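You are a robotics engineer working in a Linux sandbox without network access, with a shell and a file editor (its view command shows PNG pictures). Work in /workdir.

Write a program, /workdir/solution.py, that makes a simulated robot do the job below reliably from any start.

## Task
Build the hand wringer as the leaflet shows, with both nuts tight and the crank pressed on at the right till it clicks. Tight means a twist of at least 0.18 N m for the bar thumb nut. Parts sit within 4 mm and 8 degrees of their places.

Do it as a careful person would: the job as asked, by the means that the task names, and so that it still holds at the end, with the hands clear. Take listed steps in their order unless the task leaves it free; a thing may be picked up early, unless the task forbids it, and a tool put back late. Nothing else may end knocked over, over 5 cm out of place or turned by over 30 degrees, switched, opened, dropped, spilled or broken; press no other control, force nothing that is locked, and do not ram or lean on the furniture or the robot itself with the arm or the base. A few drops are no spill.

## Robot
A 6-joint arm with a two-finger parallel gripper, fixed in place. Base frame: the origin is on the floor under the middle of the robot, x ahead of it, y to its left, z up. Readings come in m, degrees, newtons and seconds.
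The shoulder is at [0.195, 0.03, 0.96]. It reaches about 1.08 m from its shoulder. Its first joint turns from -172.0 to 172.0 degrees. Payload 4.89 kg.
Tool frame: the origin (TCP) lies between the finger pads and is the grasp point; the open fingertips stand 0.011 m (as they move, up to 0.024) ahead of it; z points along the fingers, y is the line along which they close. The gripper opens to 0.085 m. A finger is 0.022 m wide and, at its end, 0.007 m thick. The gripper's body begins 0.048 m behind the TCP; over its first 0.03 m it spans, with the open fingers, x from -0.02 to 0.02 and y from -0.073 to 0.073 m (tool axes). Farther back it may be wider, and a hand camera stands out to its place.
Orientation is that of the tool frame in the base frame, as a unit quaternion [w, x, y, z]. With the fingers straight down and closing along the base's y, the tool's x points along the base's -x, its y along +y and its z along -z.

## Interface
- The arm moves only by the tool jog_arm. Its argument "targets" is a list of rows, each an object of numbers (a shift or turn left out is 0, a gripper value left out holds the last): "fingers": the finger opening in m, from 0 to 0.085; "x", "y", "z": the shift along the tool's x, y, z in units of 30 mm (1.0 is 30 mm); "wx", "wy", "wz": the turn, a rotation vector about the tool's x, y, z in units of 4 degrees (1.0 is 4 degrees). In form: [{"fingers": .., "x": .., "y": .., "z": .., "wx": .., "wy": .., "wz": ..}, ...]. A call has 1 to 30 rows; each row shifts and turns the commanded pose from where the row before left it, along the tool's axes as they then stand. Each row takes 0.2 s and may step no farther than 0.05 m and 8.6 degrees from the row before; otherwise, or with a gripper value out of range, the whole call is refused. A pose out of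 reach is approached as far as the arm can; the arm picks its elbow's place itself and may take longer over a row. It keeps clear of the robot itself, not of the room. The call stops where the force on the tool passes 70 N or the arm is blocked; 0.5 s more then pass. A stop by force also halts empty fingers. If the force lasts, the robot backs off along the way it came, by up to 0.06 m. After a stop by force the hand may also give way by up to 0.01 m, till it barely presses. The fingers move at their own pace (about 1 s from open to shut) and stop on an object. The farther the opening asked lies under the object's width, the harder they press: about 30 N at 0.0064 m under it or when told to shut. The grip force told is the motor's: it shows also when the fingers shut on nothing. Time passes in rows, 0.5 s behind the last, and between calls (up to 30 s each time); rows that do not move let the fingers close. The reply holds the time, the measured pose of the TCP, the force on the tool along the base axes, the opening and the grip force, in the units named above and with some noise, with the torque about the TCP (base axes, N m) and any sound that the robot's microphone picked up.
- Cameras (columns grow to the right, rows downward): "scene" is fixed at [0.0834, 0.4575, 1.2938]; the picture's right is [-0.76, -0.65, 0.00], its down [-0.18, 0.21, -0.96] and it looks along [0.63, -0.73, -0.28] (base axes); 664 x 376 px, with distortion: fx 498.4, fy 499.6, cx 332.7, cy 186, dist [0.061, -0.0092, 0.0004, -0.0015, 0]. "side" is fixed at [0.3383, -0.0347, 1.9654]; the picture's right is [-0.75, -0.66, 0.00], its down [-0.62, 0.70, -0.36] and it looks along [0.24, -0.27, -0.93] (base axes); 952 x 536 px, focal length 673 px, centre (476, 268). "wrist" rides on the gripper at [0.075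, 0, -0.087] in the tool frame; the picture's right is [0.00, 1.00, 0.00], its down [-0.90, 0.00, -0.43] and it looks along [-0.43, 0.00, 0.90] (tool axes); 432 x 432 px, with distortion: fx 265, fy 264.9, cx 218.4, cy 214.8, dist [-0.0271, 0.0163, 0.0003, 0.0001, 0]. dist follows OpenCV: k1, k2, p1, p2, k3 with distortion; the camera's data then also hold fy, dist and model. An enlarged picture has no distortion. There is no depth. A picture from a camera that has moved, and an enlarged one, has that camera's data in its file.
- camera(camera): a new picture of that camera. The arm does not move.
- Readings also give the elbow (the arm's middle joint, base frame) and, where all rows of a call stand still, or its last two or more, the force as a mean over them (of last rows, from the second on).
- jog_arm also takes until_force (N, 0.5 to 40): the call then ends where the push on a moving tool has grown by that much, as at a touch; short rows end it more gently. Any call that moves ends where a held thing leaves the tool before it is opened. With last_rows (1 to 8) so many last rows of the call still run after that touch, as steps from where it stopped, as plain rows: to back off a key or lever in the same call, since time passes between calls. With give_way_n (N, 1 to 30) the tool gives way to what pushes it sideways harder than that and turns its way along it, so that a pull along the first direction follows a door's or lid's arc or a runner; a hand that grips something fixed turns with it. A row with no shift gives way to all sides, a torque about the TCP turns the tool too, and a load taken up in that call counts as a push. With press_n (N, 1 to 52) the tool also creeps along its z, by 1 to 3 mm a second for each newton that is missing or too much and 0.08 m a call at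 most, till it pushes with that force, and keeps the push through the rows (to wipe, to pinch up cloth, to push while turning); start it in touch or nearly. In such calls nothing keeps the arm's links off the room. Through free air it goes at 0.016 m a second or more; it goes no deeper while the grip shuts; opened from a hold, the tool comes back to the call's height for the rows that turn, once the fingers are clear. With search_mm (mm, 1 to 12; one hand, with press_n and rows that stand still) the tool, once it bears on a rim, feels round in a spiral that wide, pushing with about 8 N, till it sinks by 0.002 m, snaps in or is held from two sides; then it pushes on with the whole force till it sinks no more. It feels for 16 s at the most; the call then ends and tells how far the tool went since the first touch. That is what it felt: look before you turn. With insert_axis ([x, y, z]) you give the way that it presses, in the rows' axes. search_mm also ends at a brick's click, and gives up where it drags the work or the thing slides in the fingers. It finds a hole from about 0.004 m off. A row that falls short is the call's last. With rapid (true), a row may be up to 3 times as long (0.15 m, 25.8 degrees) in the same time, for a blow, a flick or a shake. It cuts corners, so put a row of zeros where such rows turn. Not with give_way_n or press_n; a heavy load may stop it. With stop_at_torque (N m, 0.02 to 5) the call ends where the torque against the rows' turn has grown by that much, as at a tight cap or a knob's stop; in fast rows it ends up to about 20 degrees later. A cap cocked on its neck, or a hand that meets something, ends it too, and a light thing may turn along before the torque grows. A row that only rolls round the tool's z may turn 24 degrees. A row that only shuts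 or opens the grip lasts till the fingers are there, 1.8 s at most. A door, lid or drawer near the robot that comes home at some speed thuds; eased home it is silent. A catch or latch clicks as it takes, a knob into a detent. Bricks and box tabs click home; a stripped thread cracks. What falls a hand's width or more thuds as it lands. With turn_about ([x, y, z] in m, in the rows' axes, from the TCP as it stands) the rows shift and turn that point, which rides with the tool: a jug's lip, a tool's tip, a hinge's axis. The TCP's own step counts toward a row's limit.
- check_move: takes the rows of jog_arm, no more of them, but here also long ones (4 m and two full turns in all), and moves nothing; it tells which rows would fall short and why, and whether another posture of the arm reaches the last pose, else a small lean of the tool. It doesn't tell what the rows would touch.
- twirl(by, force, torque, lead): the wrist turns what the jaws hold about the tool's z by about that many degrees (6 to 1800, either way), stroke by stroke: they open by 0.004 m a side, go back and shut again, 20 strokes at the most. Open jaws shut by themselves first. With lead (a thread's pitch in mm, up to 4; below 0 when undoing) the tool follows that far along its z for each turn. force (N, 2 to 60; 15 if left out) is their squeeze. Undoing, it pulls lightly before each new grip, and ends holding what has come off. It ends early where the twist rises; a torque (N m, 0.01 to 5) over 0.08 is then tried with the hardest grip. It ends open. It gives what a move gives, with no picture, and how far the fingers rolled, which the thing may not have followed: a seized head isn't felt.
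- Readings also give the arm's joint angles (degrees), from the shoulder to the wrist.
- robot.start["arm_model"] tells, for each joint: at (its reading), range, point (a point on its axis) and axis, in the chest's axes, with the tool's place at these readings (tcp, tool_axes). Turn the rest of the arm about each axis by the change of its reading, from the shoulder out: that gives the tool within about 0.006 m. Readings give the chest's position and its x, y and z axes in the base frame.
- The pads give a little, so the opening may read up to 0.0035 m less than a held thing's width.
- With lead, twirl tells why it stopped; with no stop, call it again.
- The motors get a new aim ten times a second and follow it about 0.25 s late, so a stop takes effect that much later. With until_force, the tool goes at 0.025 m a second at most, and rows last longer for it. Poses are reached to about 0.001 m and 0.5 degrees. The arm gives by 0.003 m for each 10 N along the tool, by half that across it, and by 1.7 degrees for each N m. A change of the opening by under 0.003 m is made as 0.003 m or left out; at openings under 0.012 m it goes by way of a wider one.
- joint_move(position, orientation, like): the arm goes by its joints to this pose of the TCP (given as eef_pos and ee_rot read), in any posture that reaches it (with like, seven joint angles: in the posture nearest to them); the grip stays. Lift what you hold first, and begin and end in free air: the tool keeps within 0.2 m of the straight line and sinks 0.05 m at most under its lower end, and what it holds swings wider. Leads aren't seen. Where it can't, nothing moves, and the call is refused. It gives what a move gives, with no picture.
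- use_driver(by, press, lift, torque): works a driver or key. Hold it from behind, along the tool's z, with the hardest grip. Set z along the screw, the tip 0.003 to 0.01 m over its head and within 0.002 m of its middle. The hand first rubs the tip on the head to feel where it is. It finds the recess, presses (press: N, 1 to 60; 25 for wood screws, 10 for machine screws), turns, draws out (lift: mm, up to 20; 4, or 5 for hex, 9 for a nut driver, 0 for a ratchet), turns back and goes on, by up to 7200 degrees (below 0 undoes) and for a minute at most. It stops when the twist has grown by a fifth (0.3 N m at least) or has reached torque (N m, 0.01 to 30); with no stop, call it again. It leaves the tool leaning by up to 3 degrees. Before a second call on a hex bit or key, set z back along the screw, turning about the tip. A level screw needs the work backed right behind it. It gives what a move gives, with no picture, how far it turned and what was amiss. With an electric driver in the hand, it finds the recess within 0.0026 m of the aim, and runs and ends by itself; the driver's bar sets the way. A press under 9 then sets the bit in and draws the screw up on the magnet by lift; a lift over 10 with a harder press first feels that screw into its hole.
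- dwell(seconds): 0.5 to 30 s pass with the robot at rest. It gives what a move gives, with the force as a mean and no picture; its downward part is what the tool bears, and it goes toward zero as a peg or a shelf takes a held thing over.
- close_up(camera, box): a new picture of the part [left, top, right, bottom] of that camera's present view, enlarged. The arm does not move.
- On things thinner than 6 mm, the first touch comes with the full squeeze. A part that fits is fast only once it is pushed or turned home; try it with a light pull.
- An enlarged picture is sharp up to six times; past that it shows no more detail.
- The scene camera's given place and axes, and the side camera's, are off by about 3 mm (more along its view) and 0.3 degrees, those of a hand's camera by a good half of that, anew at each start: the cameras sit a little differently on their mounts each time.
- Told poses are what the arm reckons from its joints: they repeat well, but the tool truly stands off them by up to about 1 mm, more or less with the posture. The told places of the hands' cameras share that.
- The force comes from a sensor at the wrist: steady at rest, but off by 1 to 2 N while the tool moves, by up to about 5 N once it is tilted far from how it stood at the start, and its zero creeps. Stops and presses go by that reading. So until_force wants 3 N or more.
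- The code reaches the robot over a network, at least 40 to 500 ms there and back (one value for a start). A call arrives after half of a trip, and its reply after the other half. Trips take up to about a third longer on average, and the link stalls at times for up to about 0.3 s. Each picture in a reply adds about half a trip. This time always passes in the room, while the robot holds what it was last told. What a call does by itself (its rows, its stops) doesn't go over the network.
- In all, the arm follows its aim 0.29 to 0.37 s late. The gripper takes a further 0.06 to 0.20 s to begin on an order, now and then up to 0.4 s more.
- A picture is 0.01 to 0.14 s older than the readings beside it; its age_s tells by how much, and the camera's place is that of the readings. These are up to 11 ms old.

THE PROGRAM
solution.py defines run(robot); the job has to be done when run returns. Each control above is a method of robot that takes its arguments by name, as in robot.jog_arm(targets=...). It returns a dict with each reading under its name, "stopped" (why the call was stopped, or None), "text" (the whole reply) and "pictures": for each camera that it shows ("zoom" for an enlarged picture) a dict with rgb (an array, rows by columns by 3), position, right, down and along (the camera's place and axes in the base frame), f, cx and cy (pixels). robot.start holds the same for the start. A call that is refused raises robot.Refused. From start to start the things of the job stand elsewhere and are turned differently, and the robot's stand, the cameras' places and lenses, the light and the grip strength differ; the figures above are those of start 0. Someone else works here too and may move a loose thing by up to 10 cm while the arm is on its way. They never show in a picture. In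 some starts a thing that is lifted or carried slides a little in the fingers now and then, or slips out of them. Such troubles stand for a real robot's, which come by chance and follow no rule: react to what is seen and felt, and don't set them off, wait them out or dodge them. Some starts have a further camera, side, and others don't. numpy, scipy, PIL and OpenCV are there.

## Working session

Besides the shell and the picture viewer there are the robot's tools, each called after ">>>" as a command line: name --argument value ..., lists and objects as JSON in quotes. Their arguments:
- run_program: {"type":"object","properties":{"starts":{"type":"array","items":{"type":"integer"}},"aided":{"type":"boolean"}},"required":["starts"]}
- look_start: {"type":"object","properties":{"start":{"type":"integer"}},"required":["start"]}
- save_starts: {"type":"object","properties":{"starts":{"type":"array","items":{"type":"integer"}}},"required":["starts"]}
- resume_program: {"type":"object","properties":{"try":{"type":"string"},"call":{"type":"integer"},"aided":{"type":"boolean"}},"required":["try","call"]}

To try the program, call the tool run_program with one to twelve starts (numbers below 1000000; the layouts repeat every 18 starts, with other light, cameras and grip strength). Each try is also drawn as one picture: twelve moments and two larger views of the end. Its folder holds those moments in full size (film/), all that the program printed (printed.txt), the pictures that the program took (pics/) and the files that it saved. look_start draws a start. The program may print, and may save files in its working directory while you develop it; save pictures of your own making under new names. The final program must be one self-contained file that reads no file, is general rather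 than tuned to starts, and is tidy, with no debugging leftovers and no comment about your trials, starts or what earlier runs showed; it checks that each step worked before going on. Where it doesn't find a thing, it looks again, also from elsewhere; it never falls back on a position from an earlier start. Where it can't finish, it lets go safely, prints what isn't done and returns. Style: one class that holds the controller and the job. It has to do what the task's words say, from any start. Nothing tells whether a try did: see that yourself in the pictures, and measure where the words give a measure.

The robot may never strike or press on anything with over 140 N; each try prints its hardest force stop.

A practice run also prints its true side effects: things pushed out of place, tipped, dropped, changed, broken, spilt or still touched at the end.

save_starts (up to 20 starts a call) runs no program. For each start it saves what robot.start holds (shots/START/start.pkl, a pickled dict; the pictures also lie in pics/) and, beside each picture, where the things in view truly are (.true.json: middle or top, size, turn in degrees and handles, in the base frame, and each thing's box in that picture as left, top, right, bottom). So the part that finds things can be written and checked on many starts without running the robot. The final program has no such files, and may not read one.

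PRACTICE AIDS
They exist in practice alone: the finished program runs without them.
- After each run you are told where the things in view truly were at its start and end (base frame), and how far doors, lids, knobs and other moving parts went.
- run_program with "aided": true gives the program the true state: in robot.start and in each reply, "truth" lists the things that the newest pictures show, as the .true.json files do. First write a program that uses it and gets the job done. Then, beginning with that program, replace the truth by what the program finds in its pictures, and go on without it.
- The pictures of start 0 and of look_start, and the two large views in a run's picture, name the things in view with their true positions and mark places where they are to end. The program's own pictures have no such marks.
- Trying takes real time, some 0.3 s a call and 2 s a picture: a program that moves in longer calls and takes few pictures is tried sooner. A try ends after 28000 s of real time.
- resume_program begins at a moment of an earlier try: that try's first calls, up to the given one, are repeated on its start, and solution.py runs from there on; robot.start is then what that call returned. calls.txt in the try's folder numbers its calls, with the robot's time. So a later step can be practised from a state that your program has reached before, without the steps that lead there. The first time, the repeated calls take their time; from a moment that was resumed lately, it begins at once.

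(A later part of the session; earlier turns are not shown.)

```bash
cd /workdir/dev; cat arm.py
```

```text
# ---------------------------------------------------------------- the robot and the job

DOWN = pose(axes=np.diag([-1.0, 1.0, -1.0]))
OPEN = 85
APPROACH = 45.0
TIP_GAP = 1.4
LEEWAYS = 2.5, 1.0
WORK_LEVEL = 890.0
ROW_UNITS = np.array([1 / 30] * 3 + [np.degrees(1) / 4] * 3)


def facing_down(yaw=0.0, lean=0.0):
    """The tool's axes with the fingers down, leaning by some degrees the way the hand camera looks."""
    return turn(Z, yaw) @ turn(Y, -lean) @ DOWN


def lifted(T, height):
    return shift(z=height) @ T


def blend(A, B, step=40.0, angle=8.0, extra_roll=0.0):
    """Evenly spaced poses after A up to B: the tool's z swings the short way while the tool rolls about it."""
    axis = np.cross(A[:3, 2], B[:3, 2])
    swing = unit(axis) * np.arctan2(np.linalg.norm(axis), A[:3, 2] @ B[:3, 2])
    roll = between(pose(axes=Rotation.from_rotvec(swing).as_matrix()) @ A, B)[5] + np.radians(extra_roll)
    way = B[:3, 3] - A[:3, 3]
    count = max(1, int(np.ceil(max(np.linalg.norm(way) / step,
                                   np.degrees(np.hypot(np.linalg.norm(swing), roll)) / angle))))
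    return [pose(A[:3, 3] + way * t, Rotation.from_rotvec(swing * t).as_matrix() @ A[:3, :3]
                 @ Rotation.from_rotvec(Z * roll * t).as_matrix()) for t in np.arange(1, count + 1) / count]


class Wringer:
    """Controls the arm and builds the hand wringer."""

    def __init__(self, robot):
        self.robot = robot
        self.reading = robot.start
        self.aim = self.tool
        first = make_view(robot.start['pictures']['wrist'])
        self.lens = SimpleNamespace(f=first.f, centre=first.centre, size=first.size)
        self.mounts = [inv(self.tool) @ first.told]
        self.mount = self.mounts[0]
        self.camera_error = np.eye(4)
        self.arm = self.read_arm()
        self.site = self.frame = None
        self.built = []
        self.loose = []
        self.stale = False
        self.snapped = self.fastened = False
        self.held = None
        self.board_colour = np.array([155.0, 146.0, 126.0])
        self.unreached = []
        self.pushed = []
        self.misfits = []
        self.seatings = {}
        self.leeway = LEEWAYS[0]

    # ------------------------------------------------------------ readings and kinematics

    @property
    def tool(self):
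        w, x, y, z = self.reading['ee_rot']
        return pose(1000 * np.array(self.reading['eef_pos']), Rotation.from_quat([x, y, z, w]).as_matrix())

    @property
    def opening(self):
        return 1000 * self.reading['opening']

    @property
    def force(self):
        return np.array(self.reading['ft_force'])

    @property
    def camera(self):
        """The hand camera's true pose in the tool."""
        return self.mount @ self.camera_error

    def read_arm(self):
        model = self.robot.start['arm_model']
        point, side = 1000 * np.array(model['point']), np.array(model['axis'][1])
        flat = point - np.outer(point @ side, side)
        return SimpleNamespace(
            base=point[0] + 1000 * np.array(self.robot.start['chest position']),
            upper=np.linalg.norm(flat[3] - flat[1]), fore=np.linalg.norm(flat[4] - flat[3]),
            offset=(point[5] - point[0]) @ side,
            link=abs((point[6] - point[5]) @ np.array(model['axis'][5])),
            hand=abs((1000 * np.array(model['tcp']) - point[5]) @ np.array(model['axis'][6])),
            roll_limit=model['range'][6][1] - 4)

    def posture(self, T):
        """The last joint's angle and the wrist's joints for a tool pose; None if it is out of reach."""
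        arm, x, z = self.arm, T[:3, 0], T[:3, 2]
        wrist = T[:3, 3] - arm.hand * z - arm.base
        radius = np.hypot(wrist[0], wrist[1])
        if radius < arm.offset + 70 or wrist[0] < 60:
            return None
        heading = np.arctan2(wrist[1], wrist[0]) - np.arcsin(arm.offset / radius)
        side = np.array([-np.sin(heading), np.cos(heading), 0])
        link = unit(np.cross(z, side))
        inner = wrist - arm.link * link
        span = np.linalg.norm(inner - arm.offset * side)
        roll = np.degrees(np.arctan2(np.cross(-link, x) @ z, -link @ x))
        if not 170 < span < arm.upper + arm.fore - 4 or abs(z @ side) > 0.9 or abs(roll) > arm.roll_limit:
            return None
        end = inner - arm.offset * side
        along = (span ** 2 + arm.upper ** 2 - arm.fore ** 2) / (2 * span)
        elbow = unit(end) * along + np.cross(unit(end), side) * np.sqrt(max(arm.upper ** 2 - along ** 2, 0))
        if radius < 450:
            hand = wrist + np.outer((0, 60, 120, 170, 220), z)
            upper_arm = arm.offset * side + np.outer((0, 0.15, 0.3, 0.5, 0.75), elbow)
            if min(cdist(hand, upper_arm).min() - 180, cdist(hand, [0 * Z, -80 * Z]).min() - 230) < 0:
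                return None
        joints = [wrist, (wrist + inner) / 2, inner, (inner + end) / 2, *np.linspace(end, elbow, 6)]
        return SimpleNamespace(roll=roll, spare=arm.upper + arm.fore - span, joints=arm.base + np.array(joints))

    # ------------------------------------------------------------ free space

    def assembly(self):
        return [(FRAME, self.frame)] + [(SHAPES[step.kind], self.frame @ step.seat) for step in self.built]

    def obstacles(self, skip=None):
        return self.assembly() + [(thing.solid, thing.pose) for thing in self.loose if thing is not skip]

    def clearance(self, T, opening, load=None, skip=None, ground=True):
        """The least gap round the hand at a tool pose, and round a load (solid, pose in the tool) in it."""
        posture = self.posture(T)
        if posture is None or any(np.less(apart(T, other), (25, 12)).all() for other in self.unreached):
            return -np.inf
        if self.frame is None:
            return np.inf
        hand = hand_shape(round(opening))
        joints = apply(inv(self.site), posture.joints)
        least = min(distance(ROOM, joints).min() - 60, distance(GROUND, joints).min() - 90,
                    distance(FRAME, apply(inv(self.frame), posture.joints)).min() - 75)
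        for solid, place in [(hand, T)] + ([(load[0], T @ load[1])] if load else []):
            least = min(least, distance(ROOM, apply(inv(self.site) @ place, solid.dots[::2])).min(),
                        *(gap(solid, place, *other) for other in self.obstacles(skip)))
            if ground:
                least = min(least, self.height(solid, place))
        return least

    def height(self, solid, place):
        """How far a solid stands above the board and the bench."""
        points = apply(inv(self.site) @ place, solid.dots)
        return distance(GROUND, points[points[:, 2] < points[:, 2].min() + 14]).min()

    @property
    def load(self):
        return (SHAPES[self.held.kind], self.held.pose) if self.held else None

    def trace(self, corners):
        """Poses along straight legs, rolling the way the last joint allows; None if some are out of reach."""
        path = [corners[0]]
        for corner in corners[1:]:
            for extra_roll in (0, 360, -360):
                leg = blend(path[-1], corner, extra_roll=extra_roll)
                postures = [self.posture(T) for T in leg]
                if all(postures) and np.abs(np.diff([p.roll for p in postures] + [postures[-1].roll])).max() < 60:
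                    before = self.posture(path[-1])
                    if before is None or abs(before.roll - postures[0].roll) < 60:
                        path += leg
                        break
            else:
                return None
        return path[1:]

    def raised(self, T, level):
        """The pose above T at a level, drawn towards the robot as far as its reach asks."""
        above = lifted(T, max(0.0, level - T[2, 3]))
        inward = unit((self.arm.base - T[:3, 3]) * (1, 1, 0))
        for pull in range(0, 300, 20):
            if self.posture(pose(inward * pull) @ above):
                return pose(inward * pull) @ above
        return above

    def ways(self, start, goal):
        """The corners of some ways between two poses, the lowest and most direct first."""
        floor = self.frame[2, 3] if self.frame is not None else start[2, 3] - 250
        yield [start, goal]
        for level in floor + np.array([90, 160, 230, 270, 320]):
            up, over = self.raised(start, level), self.raised(goal, level)
            yield from ([start, over, goal], [start, up, goal], [start, up, over, goal])
        for level in (230, 300) if self.frame is not None else ():
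            up, over = self.raised(start, floor + level), self.raised(goal, floor + level)
            front = apply(self.site, (-130, -60, level))
            yield [start, up, pose(front, up[:3, :3]), pose(front, over[:3, :3]), over, goal]
            yield [start, up, pose(front) @ DOWN, over, goal]

    def route(self, goal, opening):
        """A clear path from the present aim to a goal, with a step aside at one end where that is hemmed in."""
        start = self.aim
        ends = [self.clearance(T, opening, self.load) for T in (start, goal)]
        if ends[1] == -np.inf:
            return None
        asides = [pose(60 * side + 30 * Z) for side in (-X, Y, -Y, X)]
        legs = [(start, goal)] + [(start, A @ goal) for A in asides] + [(A @ start, goal) for A in asides]
        for growth, leg in product((0.1, 0.01), legs):
            for corners in self.ways(*leg):
                corners = [start, *corners, goal]
                corners = [T for i, T in enumerate(corners) if i == 0 or sum(apart(corners[i - 1], T)) > 0.01]
                path = self.trace(corners) if len(corners) > 1 else [goal]
                if path and all(self.clearance(T, opening, self.load) >= self.margin(T, (start, goal), ends, growth)
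                                for A, B in zip([start] + path, path) for T in blend(A, B, 14, 4.1)):
                    return path
        return None

    @staticmethod
    def margin(T, ends, gaps, growth):
        """The gap asked of a path: 12 mm, and less close to an end that has less itself."""
        return min(12.0, *(max(g, -5) - 1 + growth * np.linalg.norm(T[:3, 3] - E[:3, 3]) for E, g in zip(ends, gaps)))

    # ------------------------------------------------------------ moving

    def jog(self, path, fingers=None, **options):
        """Runs the tool through poses; tells whether it got to the last."""
        for first in range(0, len(path), 30):
            poses = path[first:first + 30]
            rows = [dict(zip(('x', 'y', 'z', 'wx', 'wy', 'wz'), map(float, between(A, B) * ROW_UNITS)))
                    for A, B in zip([self.aim] + poses, poses)]
            if fingers is not None:
                rows[0]['fingers'] = float(fingers) / 1000
            self.reading = self.robot.jog_arm(targets=rows, **options)
            heard = self.reading['text'].partition('heard')[2].partition('\n')[0]
            self.snapped |= 'snap' in heard or 'click' in heard
            off, askew = apart(self.tool, poses[-1])
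            beyond = 'out of reach' in self.reading['text']
            if beyond and (off > 3 or askew > 2):
                self.unreached.append(poses[-1])
            if self.reading['stopped'] or off > (3 if beyond else 20) or askew > (2 if beyond else 5):
                if not self.reading['stopped']: log('JOG FAIL', round(off), round(askew), brief(self.reading))  #DEV
                self.aim = self.tool
                return False
            self.aim = poses[-1]
        return True

    def line(self, goal, step=40.0, **options):
        return self.jog(blend(self.aim, goal, step), **options)

    def fingers(self, opening):
        self.jog([self.aim], fingers=np.clip(opening, 0, OPEN))

    def travel(self, goal, opening=None):
        """Goes to a pose through free air."""
        path = self.route(goal, max(self.opening, opening or 0))
        if path is None: log('NO ROUTE', show(inv(self.frame) @ self.aim), show(inv(self.frame) @ goal), [round(self.clearance(T, max(self.opening, opening or 0), self.load), 1) for T in (self.aim, goal)])  #DEV
        if path is None:
            self.unreached.append(goal)
        if path is None or not self.jog(path + [goal], fingers=opening):
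            return False
        off, askew = apart(self.tool, goal)
        if off > 1.5 or askew > 0.8:
            self.aim = self.tool
        return True

    # ------------------------------------------------------------ taking pictures

    def window(self, tool, point, size):
        """The middle and half width (px) of a place in the hand camera's picture."""
        seen = apply(inv(tool @ self.camera), point)
        return project(self.lens, seen), self.lens.f * size / 2 / max(seen[2], 1.0)

    def snap(self, point=None, size=None, corners=None):
        """An enlarged picture of a place or between corners, or the whole picture without its distortion."""
        width = self.lens.size.min()
        middle, half = self.window(self.tool, point, size) if size else (self.lens.size / 2, width / 2)
        half = np.clip(half, width / 12, width / 2)
        middle = np.clip(middle, half, self.lens.size - half)
        corners = [int(round(c)) for c in corners or np.r_[middle - half, middle + half]]
        view = make_view(self.robot.close_up(camera='wrist', box=corners)['pictures']['zoom'])
        self.mounts.append(inv(self.tool) @ view.told)
        self.mount = self.mounts[0] @ small(np.mean([between(self.mounts[0], M) for M in self.mounts], axis=0))
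        view.tool, view.opening = view.told @ inv(self.mount), self.opening
        view.eye = view.told @ self.camera_error
        return view

    def stations(self, point, size, count):
        """Tool poses that show a place from well spread directions, past the fingers and the frame."""
        radial = np.degrees(np.arctan2(*(point - self.arm.base)[1::-1]))
        found = []
        for slant, azimuth in [(0, radial)] + list(product((22, 36, 48), radial + np.arange(-180, 180, 36))):
            back = apply(turn(Z, azimuth) @ turn(Y, -slant), Z)
            if self.hidden(point, back, min(size, 40) / 3):
                continue
            for reach, lean, yaw in product((330, 260) if size < 150 else (350, 400), (0, 15, -15, 30),
                                            (radial, azimuth)):
                axes = facing_down(yaw, lean)
                T = pose(point + back * reach - apply(axes, self.camera[:3, 3]), axes[:3, :3])
                (u, v), half = self.window(T, point, size)
                if (half < u < self.lens.size[0] - half and half < v < 0.62 * self.lens.size[1] - 0.45 * half
                        and self.clearance(T, OPEN) >= 14):
                    found.append((back, T, 0.004 * slant + 0.002 * apart(facing_down(radial), axes)[1]))
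                    break
        chosen = []
        while found and len(chosen) < count:
            spread = [min([np.arccos(np.clip(back @ other, -1, 1)) for other, _ in chosen] + [0.8]) - cost
                      for back, _, cost in found]
            chosen.append(found.pop(int(np.argmax(spread)))[:2])
        return [T for _, T in chosen]

    def hidden(self, point, back, radius):
        """Whether the frame, its parts or the room stand between a place and a camera in some direction."""
        eye = point + 330 * back
        rays = point + radius * np.array([0 * Z, X, -X, Y, -Y]) - eye
        return any((cast(solid, apply(inv(T), eye), unit(rays) @ T[:3, :3])[0] < 330 - 2 * radius).any()
                   for solid, T in [(ROOM, self.site)] + self.assembly())
```

```bash
cd /workdir/dev; sed -n 1,450p job.py
```

```text
    # ------------------------------------------------------------ finding the frame and the parts

    def look(self, point=None, size=None, corners=None):
        """A picture with its paints told apart and the hand taken out."""
        return self.prepared(self.snap(point, size, corners))

    def prepared(self, view):
        paint_maps(view, self.board_colour)
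        view.hiders = []
        return knowing(view, [(hand_shape(round(view.opening)), view.tool)])

    def viewpoint(self, point, back, reach, yaw, lean):
        axes = facing_down(yaw, lean)
        return pose(point + unit(np.array(back)) * reach - apply(axes, self.camera[:3, 3]), axes[:3, :3])

    def find_frame(self):
        """Finds the frame from over the bench's front edge, then measures it and the camera's mount from all round."""
        views = []
        for row in ((-200, -400), (0, -550, -300)):
            for y in row:
                if self.travel(shift(430, y, 1240) @ facing_down(0, 12), OPEN):
                    views.append(self.look())
            seeds = scattered([p for view in views for p in blobs(view, 'green', WORK_LEVEL + 15, 220)], 40)
            fits = [rough_fit(FRAME, [(Z, 180)], views, p - 15 * Z, 60, np.arange(-60, 61, 6))[0] for p in seeds]
            if not fits:
                continue
            fit = refine(FRAME, max(fits, key=lambda f: f.score).pose, views, (8, 5, 3, 2),
                         (10, 10, 10, 0.3, 0.3, 5), (1.5, 0.2))
            log('frame rough', fit.pose[:3, 3].round(1), round(fit.edges, 2))  #DEV
            if fit.edges > 0.6:
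                self.site = self.frame = self.facing(fit.pose)
                if self.calibrate():
                    return
        raise RuntimeError('the frame was not found')

    def calibrate(self):
        point, views = apply(self.frame, (0, 0, 90)), []
        for yaw, lean, back in ((0, -15, (-0.1, 0, 1)), (70, 5, (-0.2, -0.55, 1)), (10, 20, (-0.9, 0, 1)),
                                (-90, 0, (0, 0.5, 1)), (-150, -10, (0.1, 0.1, 1))):
            if self.travel(self.viewpoint(point, back, 330, yaw, lean)):
                views.append(self.look(point, 290))
        fit = refine(FRAME, self.frame, views, (7, 5, 3, 2, 1.4, 1), (5, 5, 5, 0.3, 0.3, 2), (0.3, 0.04), (3, 0.25))
        log('frame', fit.pose[:3, 3].round(1), round(fit.edges, 2), len(views), show(fit.mount))  #DEV
        if len(views) < 3 or fit.edges < 0.6:
            return False
        self.site = self.frame = fit.pose
        self.camera_error = self.camera_error @ fit.mount
        return True

    @staticmethod
    def facing(T):
        """Of the frame's two like poses, the one with its front towards the robot."""
        return T if T[0, 0] > 0 else T @ turn(Z, 180)

    def frame_views(self, count):
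        """Pictures of the frame and its surroundings from all round."""
        middle = apply(self.frame, (0, 0, 70))
        return [self.look(middle, 380) for station in self.stations(apply(self.frame, (0, 0, 195)), 200, count)
                if self.travel(station, OPEN)]

    def follow_frame(self):
        """Measures anew where the frame stands, as it isn't fixed to the board; tells whether it has moved."""
        views, before = self.frame_views(4), self.frame
        if not views:
            return False
        fits = []
        for start in (before, self.facing(rough_fit(FRAME, [(Z, 180)], views, before[:3, 3], 110)[0].pose)):
            parts = [(SHAPES[step.kind], start @ step.seat) for step in self.built]
            fits.append(refine(FRAME, start, [knowing(view, parts) for view in views], (7, 5, 3, 2, 1.4, 1),
                               (6, 6, 0.3, 0.1, 0.1, 3)))
        fit = max(fits, key=lambda f: f.edges)
        log('follow frame', [round(float(f.edges), 2) for f in fits], show(inv(before) @ fit.pose))  #DEV
        if fit.edges > 0.55:
            self.frame = fit.pose
        return differ(FRAME, before, self.frame) > 1

    def ground(self, point):
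        """The point of the board, the bench or the frame's base under a point."""
        top = np.r_[point[:2], self.site[2, 3] + 20]
        drops = [cast(solid, apply(inv(T), top), -Z[None])[0][0]
                 for solid, T in ((GROUND, self.site), (FRAME, self.frame))]
        return top - min(20 - BENCH, *drops) * Z

    def overview(self, y, forward):
        """Two pictures of the bench, side by side, from above a place along it."""
        for back in range(0, 200, 40):
            T = (self.site @ shift(-125 - back + 2 * forward, y * (1 - back / 600), 325)
                 @ facing_down(np.sign(y) * back / 4, 9 + back / 8 + forward / 3))
            if self.clearance(T, OPEN) > 14 and self.travel(T, OPEN):
                width = self.lens.size[0]
                edge = int(0.6 * width)
                return [self.snap(corners=[left, 0, left + edge, edge]) for left in (0, width - edge)]
        return []

    def survey(self, forward=0, mistakes=()):
        """Looks over the whole bench for the parts that are still loose."""
        side = 1 if (inv(self.site) @ self.aim)[1, 3] > 0 else -1
        shots = [view for y in (240, 20, -210, -420)[::side] for view in self.overview(y + 3 * forward, forward)]
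        spots = apply(self.site, list(product(range(-200, -70, 20), range(-400, 350, 30), [0])))
        samples = [view.smooth[v, u] for view in shots
                   for u, v in project(view, apply(inv(view.eye), spots)).astype(int)
                   if 0 <= u < view.size[0] and 0 <= v < 0.8 * view.size[1]]
        if len(samples) > 50 and not self.built:
            self.board_colour = np.median(samples, axis=0)
        before = self.loose
        self.loose, self.stale = [thing for thing in before if thing.kind is None], False
        views = [knowing(self.prepared(view), self.obstacles()) for view in shots]
        for name in filter(self.missing, KINDS):
            seeds = [apply(thing.pose, thing.solid.centre) for thing in before if thing.kind == name]
            for fit in self.candidates(name, views, seeds, mistakes)[:self.missing(name)]:
                known = len(self.loose)
                self.note_loose(name, fit.pose).sure = fit.score > 0.95
                views = [knowing(view, [(thing.solid, thing.pose) for thing in self.loose[known:]]) for view in views]
                log('  survey', name, round(fit.score, 2), show(inv(self.frame) @ fit.pose @ pose(SHAPES[name].centre)))  #DEV

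    def missing(self, name):
        return KINDS[name].count - sum(step.kind == name for step in self.built)

    def candidates(self, name, views, seeds, mistakes):
        """Rough poses of a kind of part in views of the bench, the likeliest first; seeds are further places to try."""
        sort, solid = KINDS[name], SHAPES[name]
        for view, paint in product(views, sort.paints):
            eye = apply(inv(self.site), view.eye[:3, 3])
            for point in blobs(view, paint, self.site[2, 3] + 12, solid.radius):
                place = apply(inv(self.site), point)
                if (distance(WORK_AREA, place[None])[0] < 0
                        and cast(ROOM, eye, unit(place - eye)[None])[0][0] > np.linalg.norm(place - eye)):
                    seeds = seeds + [point]
        fits, kept = [], []
        for point in scattered(seeds, 0.5 * solid.radius):
            seeing = [view for view in views if shows(view, point)]
            if seeing:
                fit = rough_fit(solid, sort.rests, seeing, self.ground(point), 0.5 * solid.radius + 6, (-3, 0, 4))[0]
                if fit.colour > 0.05:
                    edges = refine(solid, fit.pose, seeing, (4, 3, 2, 1.3), (5, 5, 3, 5, 5, 8), (0.7, 0.15)).edges
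                    fits.append(SimpleNamespace(pose=fit.pose, score=fit.colour + edges))
        taken = [apply(thing.pose, solid.centre) for thing in mistakes if thing.kind == name]
        for fit in sorted(fits, key=lambda f: -f.score):
            middle = apply(fit.pose, solid.centre)
            if fit.score > 0.3 and all(np.linalg.norm(middle - place) > 0.9 * solid.radius for place in taken):
                kept.append(fit)
                taken.append(middle)
        return kept

    def search_frame(self, name, mistakes):
        """Looks in, on and behind the frame for a part that has fallen there."""
        sort, solid = KINDS[name], SHAPES[name]
        self.loose = [thing for thing in self.loose if thing.kind != name or thing.sure]
        views = [knowing(view, self.obstacles()) for view in self.frame_views(6)]
        if len(views) < 2:
            return
        points = np.array(list(product(range(-100, 140, 6), range(-180, 181, 6), range(6, 195, 6))), float)
        rests = sort.rests + tuple((apply(turn(X, tilt), Z), 360) for tilt in (-45, -30, -15, 15, 30, 45))
        fits = []
        for spot in hot_spots(views, sort.paints, apply(self.frame, points), solid.radius)[:3]:
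            rough = rough_fit(solid, rests, views, spot - 0.6 * min(solid.high - solid.low) * Z,
                              0.4 * solid.radius + 3, range(-12, 13, 4))
            if all(differ(solid, rough[0].pose, thing.pose) > 8 for thing in mistakes):
                fits.append(rough[0])
        log('frame search', name, len(views), [(round(float(f.colour), 2), show(inv(self.frame) @ f.pose)) for f in fits])  #DEV
        keep_views('search ' + name, views, [(solid, f.pose) for f in fits])  #DEV
        fit = max(fits, key=lambda f: f.score, default=None)
        if fit and fit.colour > 0.05:
            self.note_loose(name, fit.pose).trouble = -3

    def note_loose(self, name, T):
        """Enters a loose part in the map, and the cradles under a roller that lies clear of the board."""
        thing = SimpleNamespace(kind=name, solid=SHAPES[name], pose=T, sure=True, trouble=0)
        self.loose.append(thing)
        if 'roller' in name and not self.built and sum(other.kind is None for other in self.loose) < 2:
            self.loose.append(SimpleNamespace(kind=None, solid=CRADLES, pose=self.levelled(name, T)))
        return thing

    def forget(self, thing):
        self.loose = [other for other in self.loose if other is not thing]

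    @staticmethod
    def levelled(name, T):
        """The pose of a round part, spun about its axis so that it stands as upright as it can."""
        axle = KINDS[name].axle
        if axle is None:
            return T
        top, up = (Z if axle @ Y else X), T[2, :3]
        return T @ turn(axle, np.degrees(np.arctan2(np.cross(top, up) @ axle, top @ up)))

    def views_of(self, solid, T, count, skip=None):
        """Enlarged pictures of a solid from several sides."""
        point, size = apply(T, solid.centre), 2.15 * solid.radius + 42
        views = []
        for station in self.stations(point, size, count + 2):
            if len(views) < count and self.travel(station, OPEN):
                views.append(knowing(self.look(point, size), self.obstacles(skip)))
        return views

    def measure(self, thing):
        """Takes a loose part's exact pose; tells whether it is where the map has it."""
        solid, sort = thing.solid, KINDS[thing.kind]
        views = self.views_of(solid, thing.pose, 3, thing)
        if len(views) < 2:
            return False
        under = np.r_[apply(thing.pose, solid.centre)[:2], apply(thing.pose, solid.hull)[:, 2].min()]
        rests = sort.rests + (((thing.pose[2, :3], 360),) if self.askew(thing) else ())
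        span = 0.15 * solid.radius + 15
        fit = fine_fit(solid, views, rough_fit(solid, rests, views, under, span, range(-12, 13, 4)))
        if fit.colour > 0.15 and fit.edges < sort.crisp + 0.12:
            rough = rough_fit(solid, sort.rests, views, self.ground(under), span, count=20)
            fit = max(fit, edge_fit(solid, views, rough), key=lambda f: f.edges)
        if self.end_for_end(thing.kind, fit.pose, views):
            fit.pose = refine(solid, fit.pose @ turn(Z, 180), views, (2, 1.3, 0.8)).pose
        log('measure', thing.kind, len(views), round(fit.colour, 2), round(fit.edges, 2), show(inv(self.frame) @ fit.pose), round(self.height(solid, fit.pose), 1))  #DEV
        keep_views('measure ' + thing.kind, views, [(solid, fit.pose)]) if fit.edges < sort.crisp + 0.15 or fit.colour < 0.5 else 0  #DEV
        if fit.edges < sort.crisp + max(0.25 - fit.colour, 0) / 2:
            return False
        thing.pose = self.levelled(thing.kind, lifted(fit.pose, -min(self.height(solid, fit.pose), 0)))
        thing.sure = True
        return True

    @staticmethod
    def end_for_end(name, T, views):
        """Whether the drive roller has its long shaft at the other end than a pose says."""
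        if name == 'drive roller': log('shaft', [round(float(evidence(SHAFT_END, T @ spin, views)), 2) for spin in END_FOR_END])  #DEV
        return name == 'drive roller' and evidence(SHAFT_END, T, views) < evidence(SHAFT_END, T @ turn(Z, 180), views)

    @staticmethod
    def askew(thing):
        """Whether a part lies in none of the ways that it would on a flat top."""
        return all(abs(unit(np.array(up, float)) @ thing.pose[2, :3]) < 0.98 for up, _ in KINDS[thing.kind].rests)

    def locate(self, name):
        """A loose part of a kind, exactly measured; the bench and the frame are searched where the map fails."""
        mistakes = []
        for search in ('map', 0, 'frame', 14, 'frame', 7, 20)[self.stale:]:
            if search == 'frame':
                self.search_frame(name, mistakes)
            elif search != 'map':
                self.survey(search, mistakes)
            things = [thing for thing in self.loose if thing.kind == name]
            if search in ('map', 0) and sum(thing.sure for thing in things) < self.missing(name):
                continue
            for thing in sorted(things, key=lambda t: (t.trouble, np.linalg.norm(t.pose[:3, 3] - self.aim[:3, 3]))):
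                if self.measure(thing):
                    return thing
                self.forget(thing)
                if search != 'map':
                    mistakes.append(thing)
        raise RuntimeError(f'no {name} was found')

    # ------------------------------------------------------------ planning grips

    @staticmethod
    def ways_to_lie(name, T):
        """The poses that a round part may as well be taken to have."""
        axle = KINDS[name].axle
        if axle is None:
            return [T]
        if abs(T[2, :3] @ axle) > 0.8:
            return [T @ spin for spin in spins(axle, range(0, 180, 15))]
        return [T @ spin for spin in spins(axle, (0, 12, -12, 24, -24) if axle @ Y else [0])]

    def slant_costs(self, grips, T):
        """What each grip of a part at a pose costs for the tool's slant; infinite where the tips meet the ground."""
        tools = inv(self.site) @ T @ np.array([grip.pose for grip in grips])
        tips = np.array([[(x, y, fingertip(grip.width), 1) for x in (-11, 11)
                          for y in (-grip.width / 2 - 7, grip.width / 2 + 7)] for grip in grips])
        heights = distance(GROUND, np.einsum('nij,nkj->nki', tools, tips)[..., :3].reshape(-1, 3))
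        slant = np.degrees(np.arccos(np.clip(-tools[:, 2, 2], -1, 1)))
        return np.where((heights.reshape(-1, 4).min(axis=1) > TIP_GAP) & (slant < 68), slant / 100 + (slant / 60) ** 3,
                        np.inf)

    def grip_options(self, name, T, seats_only):
        grips = [grip for grip in KINDS[name].grips if grip.seats or not seats_only]
        options = [(grip.cost + cost + 0.5 * self.misfits.count(id(grip)), lie, grip)
                   for lie in self.ways_to_lie(name, T)
                   for grip, cost in zip(grips, self.slant_costs(grips, lie)) if np.isfinite(cost)]
        return sorted(options, key=lambda option: option[0])

    def access(self, name, T, grip, skip):
        """The opening with which the hand can come to a grip of a part at a pose, or None."""
        tool = T @ grip.pose
        posture = self.posture(tool)
        if (posture is None or posture.spare < 10 or abs(posture.roll) > self.arm.roll_limit - 8
                or self.height(hand_shape(round(grip.width)), tool) < TIP_GAP):
            return None
        for opening in sorted({min(round(grip.width + 2 * play), OPEN) for play in (7, 4.5, 3)}, reverse=True):
            if all(gap(hand_shape(width), grip.pose @ shift(z=-back), SHAPES[name], np.eye(4), 2) > 0.8
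                   and self.clearance(tool @ shift(z=-back), width, skip=skip, ground=False) > self.leeway
                   for width, back in ((round(grip.width + 3), 0), (opening, 0), (opening, 18), (opening, APPROACH))):
                return opening
        return None

    def seating(self, step, grip_pose, width, margin, alikes, leans=(0,), skip=None):
        """The seat (of some alike) that suits a grip best, and how far above it the hand must let go; or None."""
        best, way = None, self.frame[:3, :3] @ step.way
        for lean, alike in product(leans, alikes):
            seat = self.frame @ step.seat @ turn(X, lean) @ alike
            tool, opening = seat @ grip_pose, min(width + 5, OPEN)
            postures = [self.posture(pose(way * out) @ tool) for out in (0, step.stand_off + 20)]
            if not all(postures):
                continue
            spare, roll = min(p.spare for p in postures), max(abs(p.roll) for p in postures)
            cost = (roll / 200) ** 2 + 0.02 * max(30 - spare, 0) + 0.15 * abs(lean)
            if spare < 5 * margin or roll > self.arm.roll_limit - 4 * margin or best and cost >= best.cost:
                continue
            for drop in range(0, step.drop + 1, 4):
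                room = self.clearance(pose(way * drop) @ tool, opening, skip=skip)
                if room > (3 if step.drop else margin):
                    break
            else:
                continue
            cost += 0.03 * drop + 0.15 * max(4.5 - room, 0)
            if (best is None or cost < best.cost) and all(
                    self.clearance(pose(way * out) @ tool, width, skip=skip) > margin + 0.5
                    for out in np.linspace(drop, step.stand_off + 20, 8)[1:]):
                best = SimpleNamespace(seat=seat, alike=alike, drop=drop, cost=cost)
        return best

    def direct_plan(self, step, T, skip):
        """A grip that takes a part from a pose straight to its seat."""
        seatings, best = self.seatings, None
        for cost, lie, grip in self.grip_options(step.kind, T, True):
            if best and cost > best.cost:
                break
            if seatings.get(id(grip), True) is None:
                continue
            opening = self.access(step.kind, lie, grip, skip)
            if opening:
                if id(grip) not in seatings:
                    seatings[id(grip)] = self.seating(step, grip.pose, grip.width, 2, KINDS[step.kind].alike, skip=skip)
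                seating = seatings[id(grip)]
                if seating:
                    cost += (seating.cost + (self.posture(lie @ grip.pose).roll / 300) ** 2
                             + 0.3 * (opening < min(grip.width + 12, OPEN)))
                    if best is None or cost < best.cost:
                        best = SimpleNamespace(cost=cost, lie=lie, grip=grip, opening=opening, target=None)
        return best

    def free_spots(self, solid, skip):
        """Places on the board with room to set a part down and take it anew."""
        spots = []
        for x, y in product(range(-170, -30, 30), range(-350, 300, 35)):
            point = apply(self.site, (x, y, 5))
            room = min([distance(other, apply(inv(T), point)[None])[0] for other, T in self.obstacles(skip)]
                       + [1.5 * (x + 215), 1.5 * (y + 430)]) - min(solid.radius, 45)
            if room > 8:
                far = np.linalg.norm((point - self.arm.base)[:2])
                spots.append((abs(far - 600) / 8 - min(room, 70), apply(self.site, (x, y, 0))))
        return scattered([point for _, point in sorted(spots, key=lambda spot: spot[0])], 70)

    def free_poses(self, solid, up, skip):
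        """Poses of a part that lies free on the board with a side up, at the three best places, and their rank."""
        rest, places = resting(solid, up), []
        for spot in self.free_spots(solid, skip):
            poses = [pose(spot) @ turn(Z, yaw) @ rest for yaw in range(0, 360, 20)]
            poses = [T for T in poses if (apply(inv(self.site) @ T, solid.hull)[:, :2] > (-220, -435)).all()
                     and all(gap(solid, T, *other) > 8 for other in self.obstacles(skip))]
            places += [poses] if poses else []
            if len(places) == 3:
                break
        return [(T, rank) for rank, poses in enumerate(places) for T in poses]

    def detour_plan(self, step, T, skip, turns=3):
        """A grip and a place to set the part down, from where it comes to its seat in fewer grips."""
        sort = KINDS[step.kind]
        now = T[2, :3] @ sort.ready
        ups = [sort.ready] + [up for up in sort.sides if turns > 1 and now - 0.5 < up @ sort.ready < 0.5
                              and (turns > 2 or up @ sort.ready > now + 0.5)]
        options = self.grip_options(step.kind, T, False)
        for up in sorted(ups, key=lambda up: -up @ sort.ready) if options else ():
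            targets = self.free_poses(sort.solid, up, skip)
            if not targets:
                continue
            costs = self.slant_costs([grip for _, _, grip in options], targets[0][0])
            picks, onward = 0, {}
            for i in np.argsort(costs + [option[0] for option in options]):
                _, lie, grip = options[i]
                if not np.isfinite(costs[i]) or picks > 12:
                    break
                opening = self.access(step.kind, lie, grip, skip)
                if not opening:
                    continue
                picks += 1
                for target, _ in sorted(targets, key=lambda t: self.strain(t[0] @ grip.pose) + t[1]):
                    if onward.get(id(target), True) and self.access(step.kind, target, grip, skip):
                        if id(target) not in onward:
                            onward[id(target)] = (self.direct_plan(step, target, skip) if up is sort.ready
                                                  else self.detour_plan(step, target, skip, turns - 1))
                        if onward[id(target)]:
                            return SimpleNamespace(lie=lie, grip=grip, opening=opening, target=target)
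        return None

    def grip_plan(self, step, thing):
        """How to take a part next: with room to spare round the hand, or else closely."""
        self.seatings = {}
        for leeway in LEEWAYS:
            self.leeway = leeway
            plan = self.direct_plan(step, thing.pose, thing) or self.detour_plan(step, thing.pose, thing)
            if plan:
                return plan
        return None

    def openness(self, thing, T):
        """How much room (0 to 1) the hand would have at the grips of a part, were the part at a pose."""
        options = self.grip_options(thing.kind, T, False)
        rooms = [self.clearance(lie @ grip.pose, min(grip.width + 9, OPEN), skip=thing, ground=False)
                 for _, lie, grip in options[:len(options) // 2 + 1:len(options) // 80 + 1]]
        return np.sqrt(np.mean((np.clip(rooms + [0], -6, 6) / 12 + 0.5) ** 2))

    def slides(self, thing, push):
        """Whether a part can slide some way without coming nearer to what it touches, and stays on its ground."""
        others = self.obstacles(thing) + [(ROOM, self.site)]
        gaps = [min(gap(thing.solid, thing.pose, *other, 3), 1.5) - 0.7 for other in others]
        end = pose(push) @ thing.pose
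        return (abs(self.height(thing.solid, end) - self.height(thing.solid, thing.pose)) < 2
                and distance(GROUND, apply(inv(self.site) @ end, thing.solid.hull)).min() > -4
                and (inv(self.site) @ end)[0, 3] > -200
                and all(gap(thing.solid, T, *other, 3) > least for T in blend(thing.pose, end, 7)
                        for other, least in zip(others, gaps)))

    def pushers(self, thing, heading):
        """Poses of the shut fingers, low beside a part, that can push it in a direction."""
        solid, way = thing.solid, apply(turn(Z, heading), X)
        foot = np.r_[apply(thing.pose, solid.centre)[:2], apply(thing.pose, solid.hull)[:, 2].min() + 5]
        for lean, yaw in product((0, 12, -12, 25, -25), heading + np.arange(0, 360, 45)):
            tool = lifted(pose(foot) @ facing_down(yaw, lean) @ shift(z=-fingertip(0)), 0.2 * abs(lean))
            while min(gap(hand_shape(0), tool @ shift(z=-back), solid, thing.pose, 3) for back in (0, 15)) < 2.5:
                tool = pose(-2.5 * way) @ tool
            if all(self.clearance(tool @ shift(z=-back), 0) > 1.5 for back in (0, 20, APPROACH)):
                yield tool

    def push_plan(self, thing):
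        """A push that takes a part to where it is easier to grip."""
        plans = []
        for heading in range(0, 360, 30):
            pushes = [apply(turn(Z, heading), length * X) for length in (15, 35, 60, 90, 130)]
            pushes = list(takewhile(lambda push: self.slides(thing, push), pushes))
            tools = list(self.pushers(thing, heading)) if pushes else []
            for push in pushes:
                tools = [tool for tool in tools if all(self.clearance(T, 0, skip=thing) > 1.5
                                                       for T in blend(tool, pose(push) @ tool, 20))]
                if tools:
                    score = (self.openness(thing, pose(push) @ thing.pose) - np.linalg.norm(push) / 2500
                             - 0.2 * self.pushed.count(heading))
                    plans.append(SimpleNamespace(tool=tools[0], heading=heading, push=push, score=score))
        return max(plans, key=lambda plan: plan.score, default=None)

    def strain(self, T):
        """How awkward a tool pose is for the arm."""
        posture = self.posture(T)
        return (posture.roll / 150) ** 2 + ((posture.spare - 250) / 200) ** 2 if posture else np.inf
```

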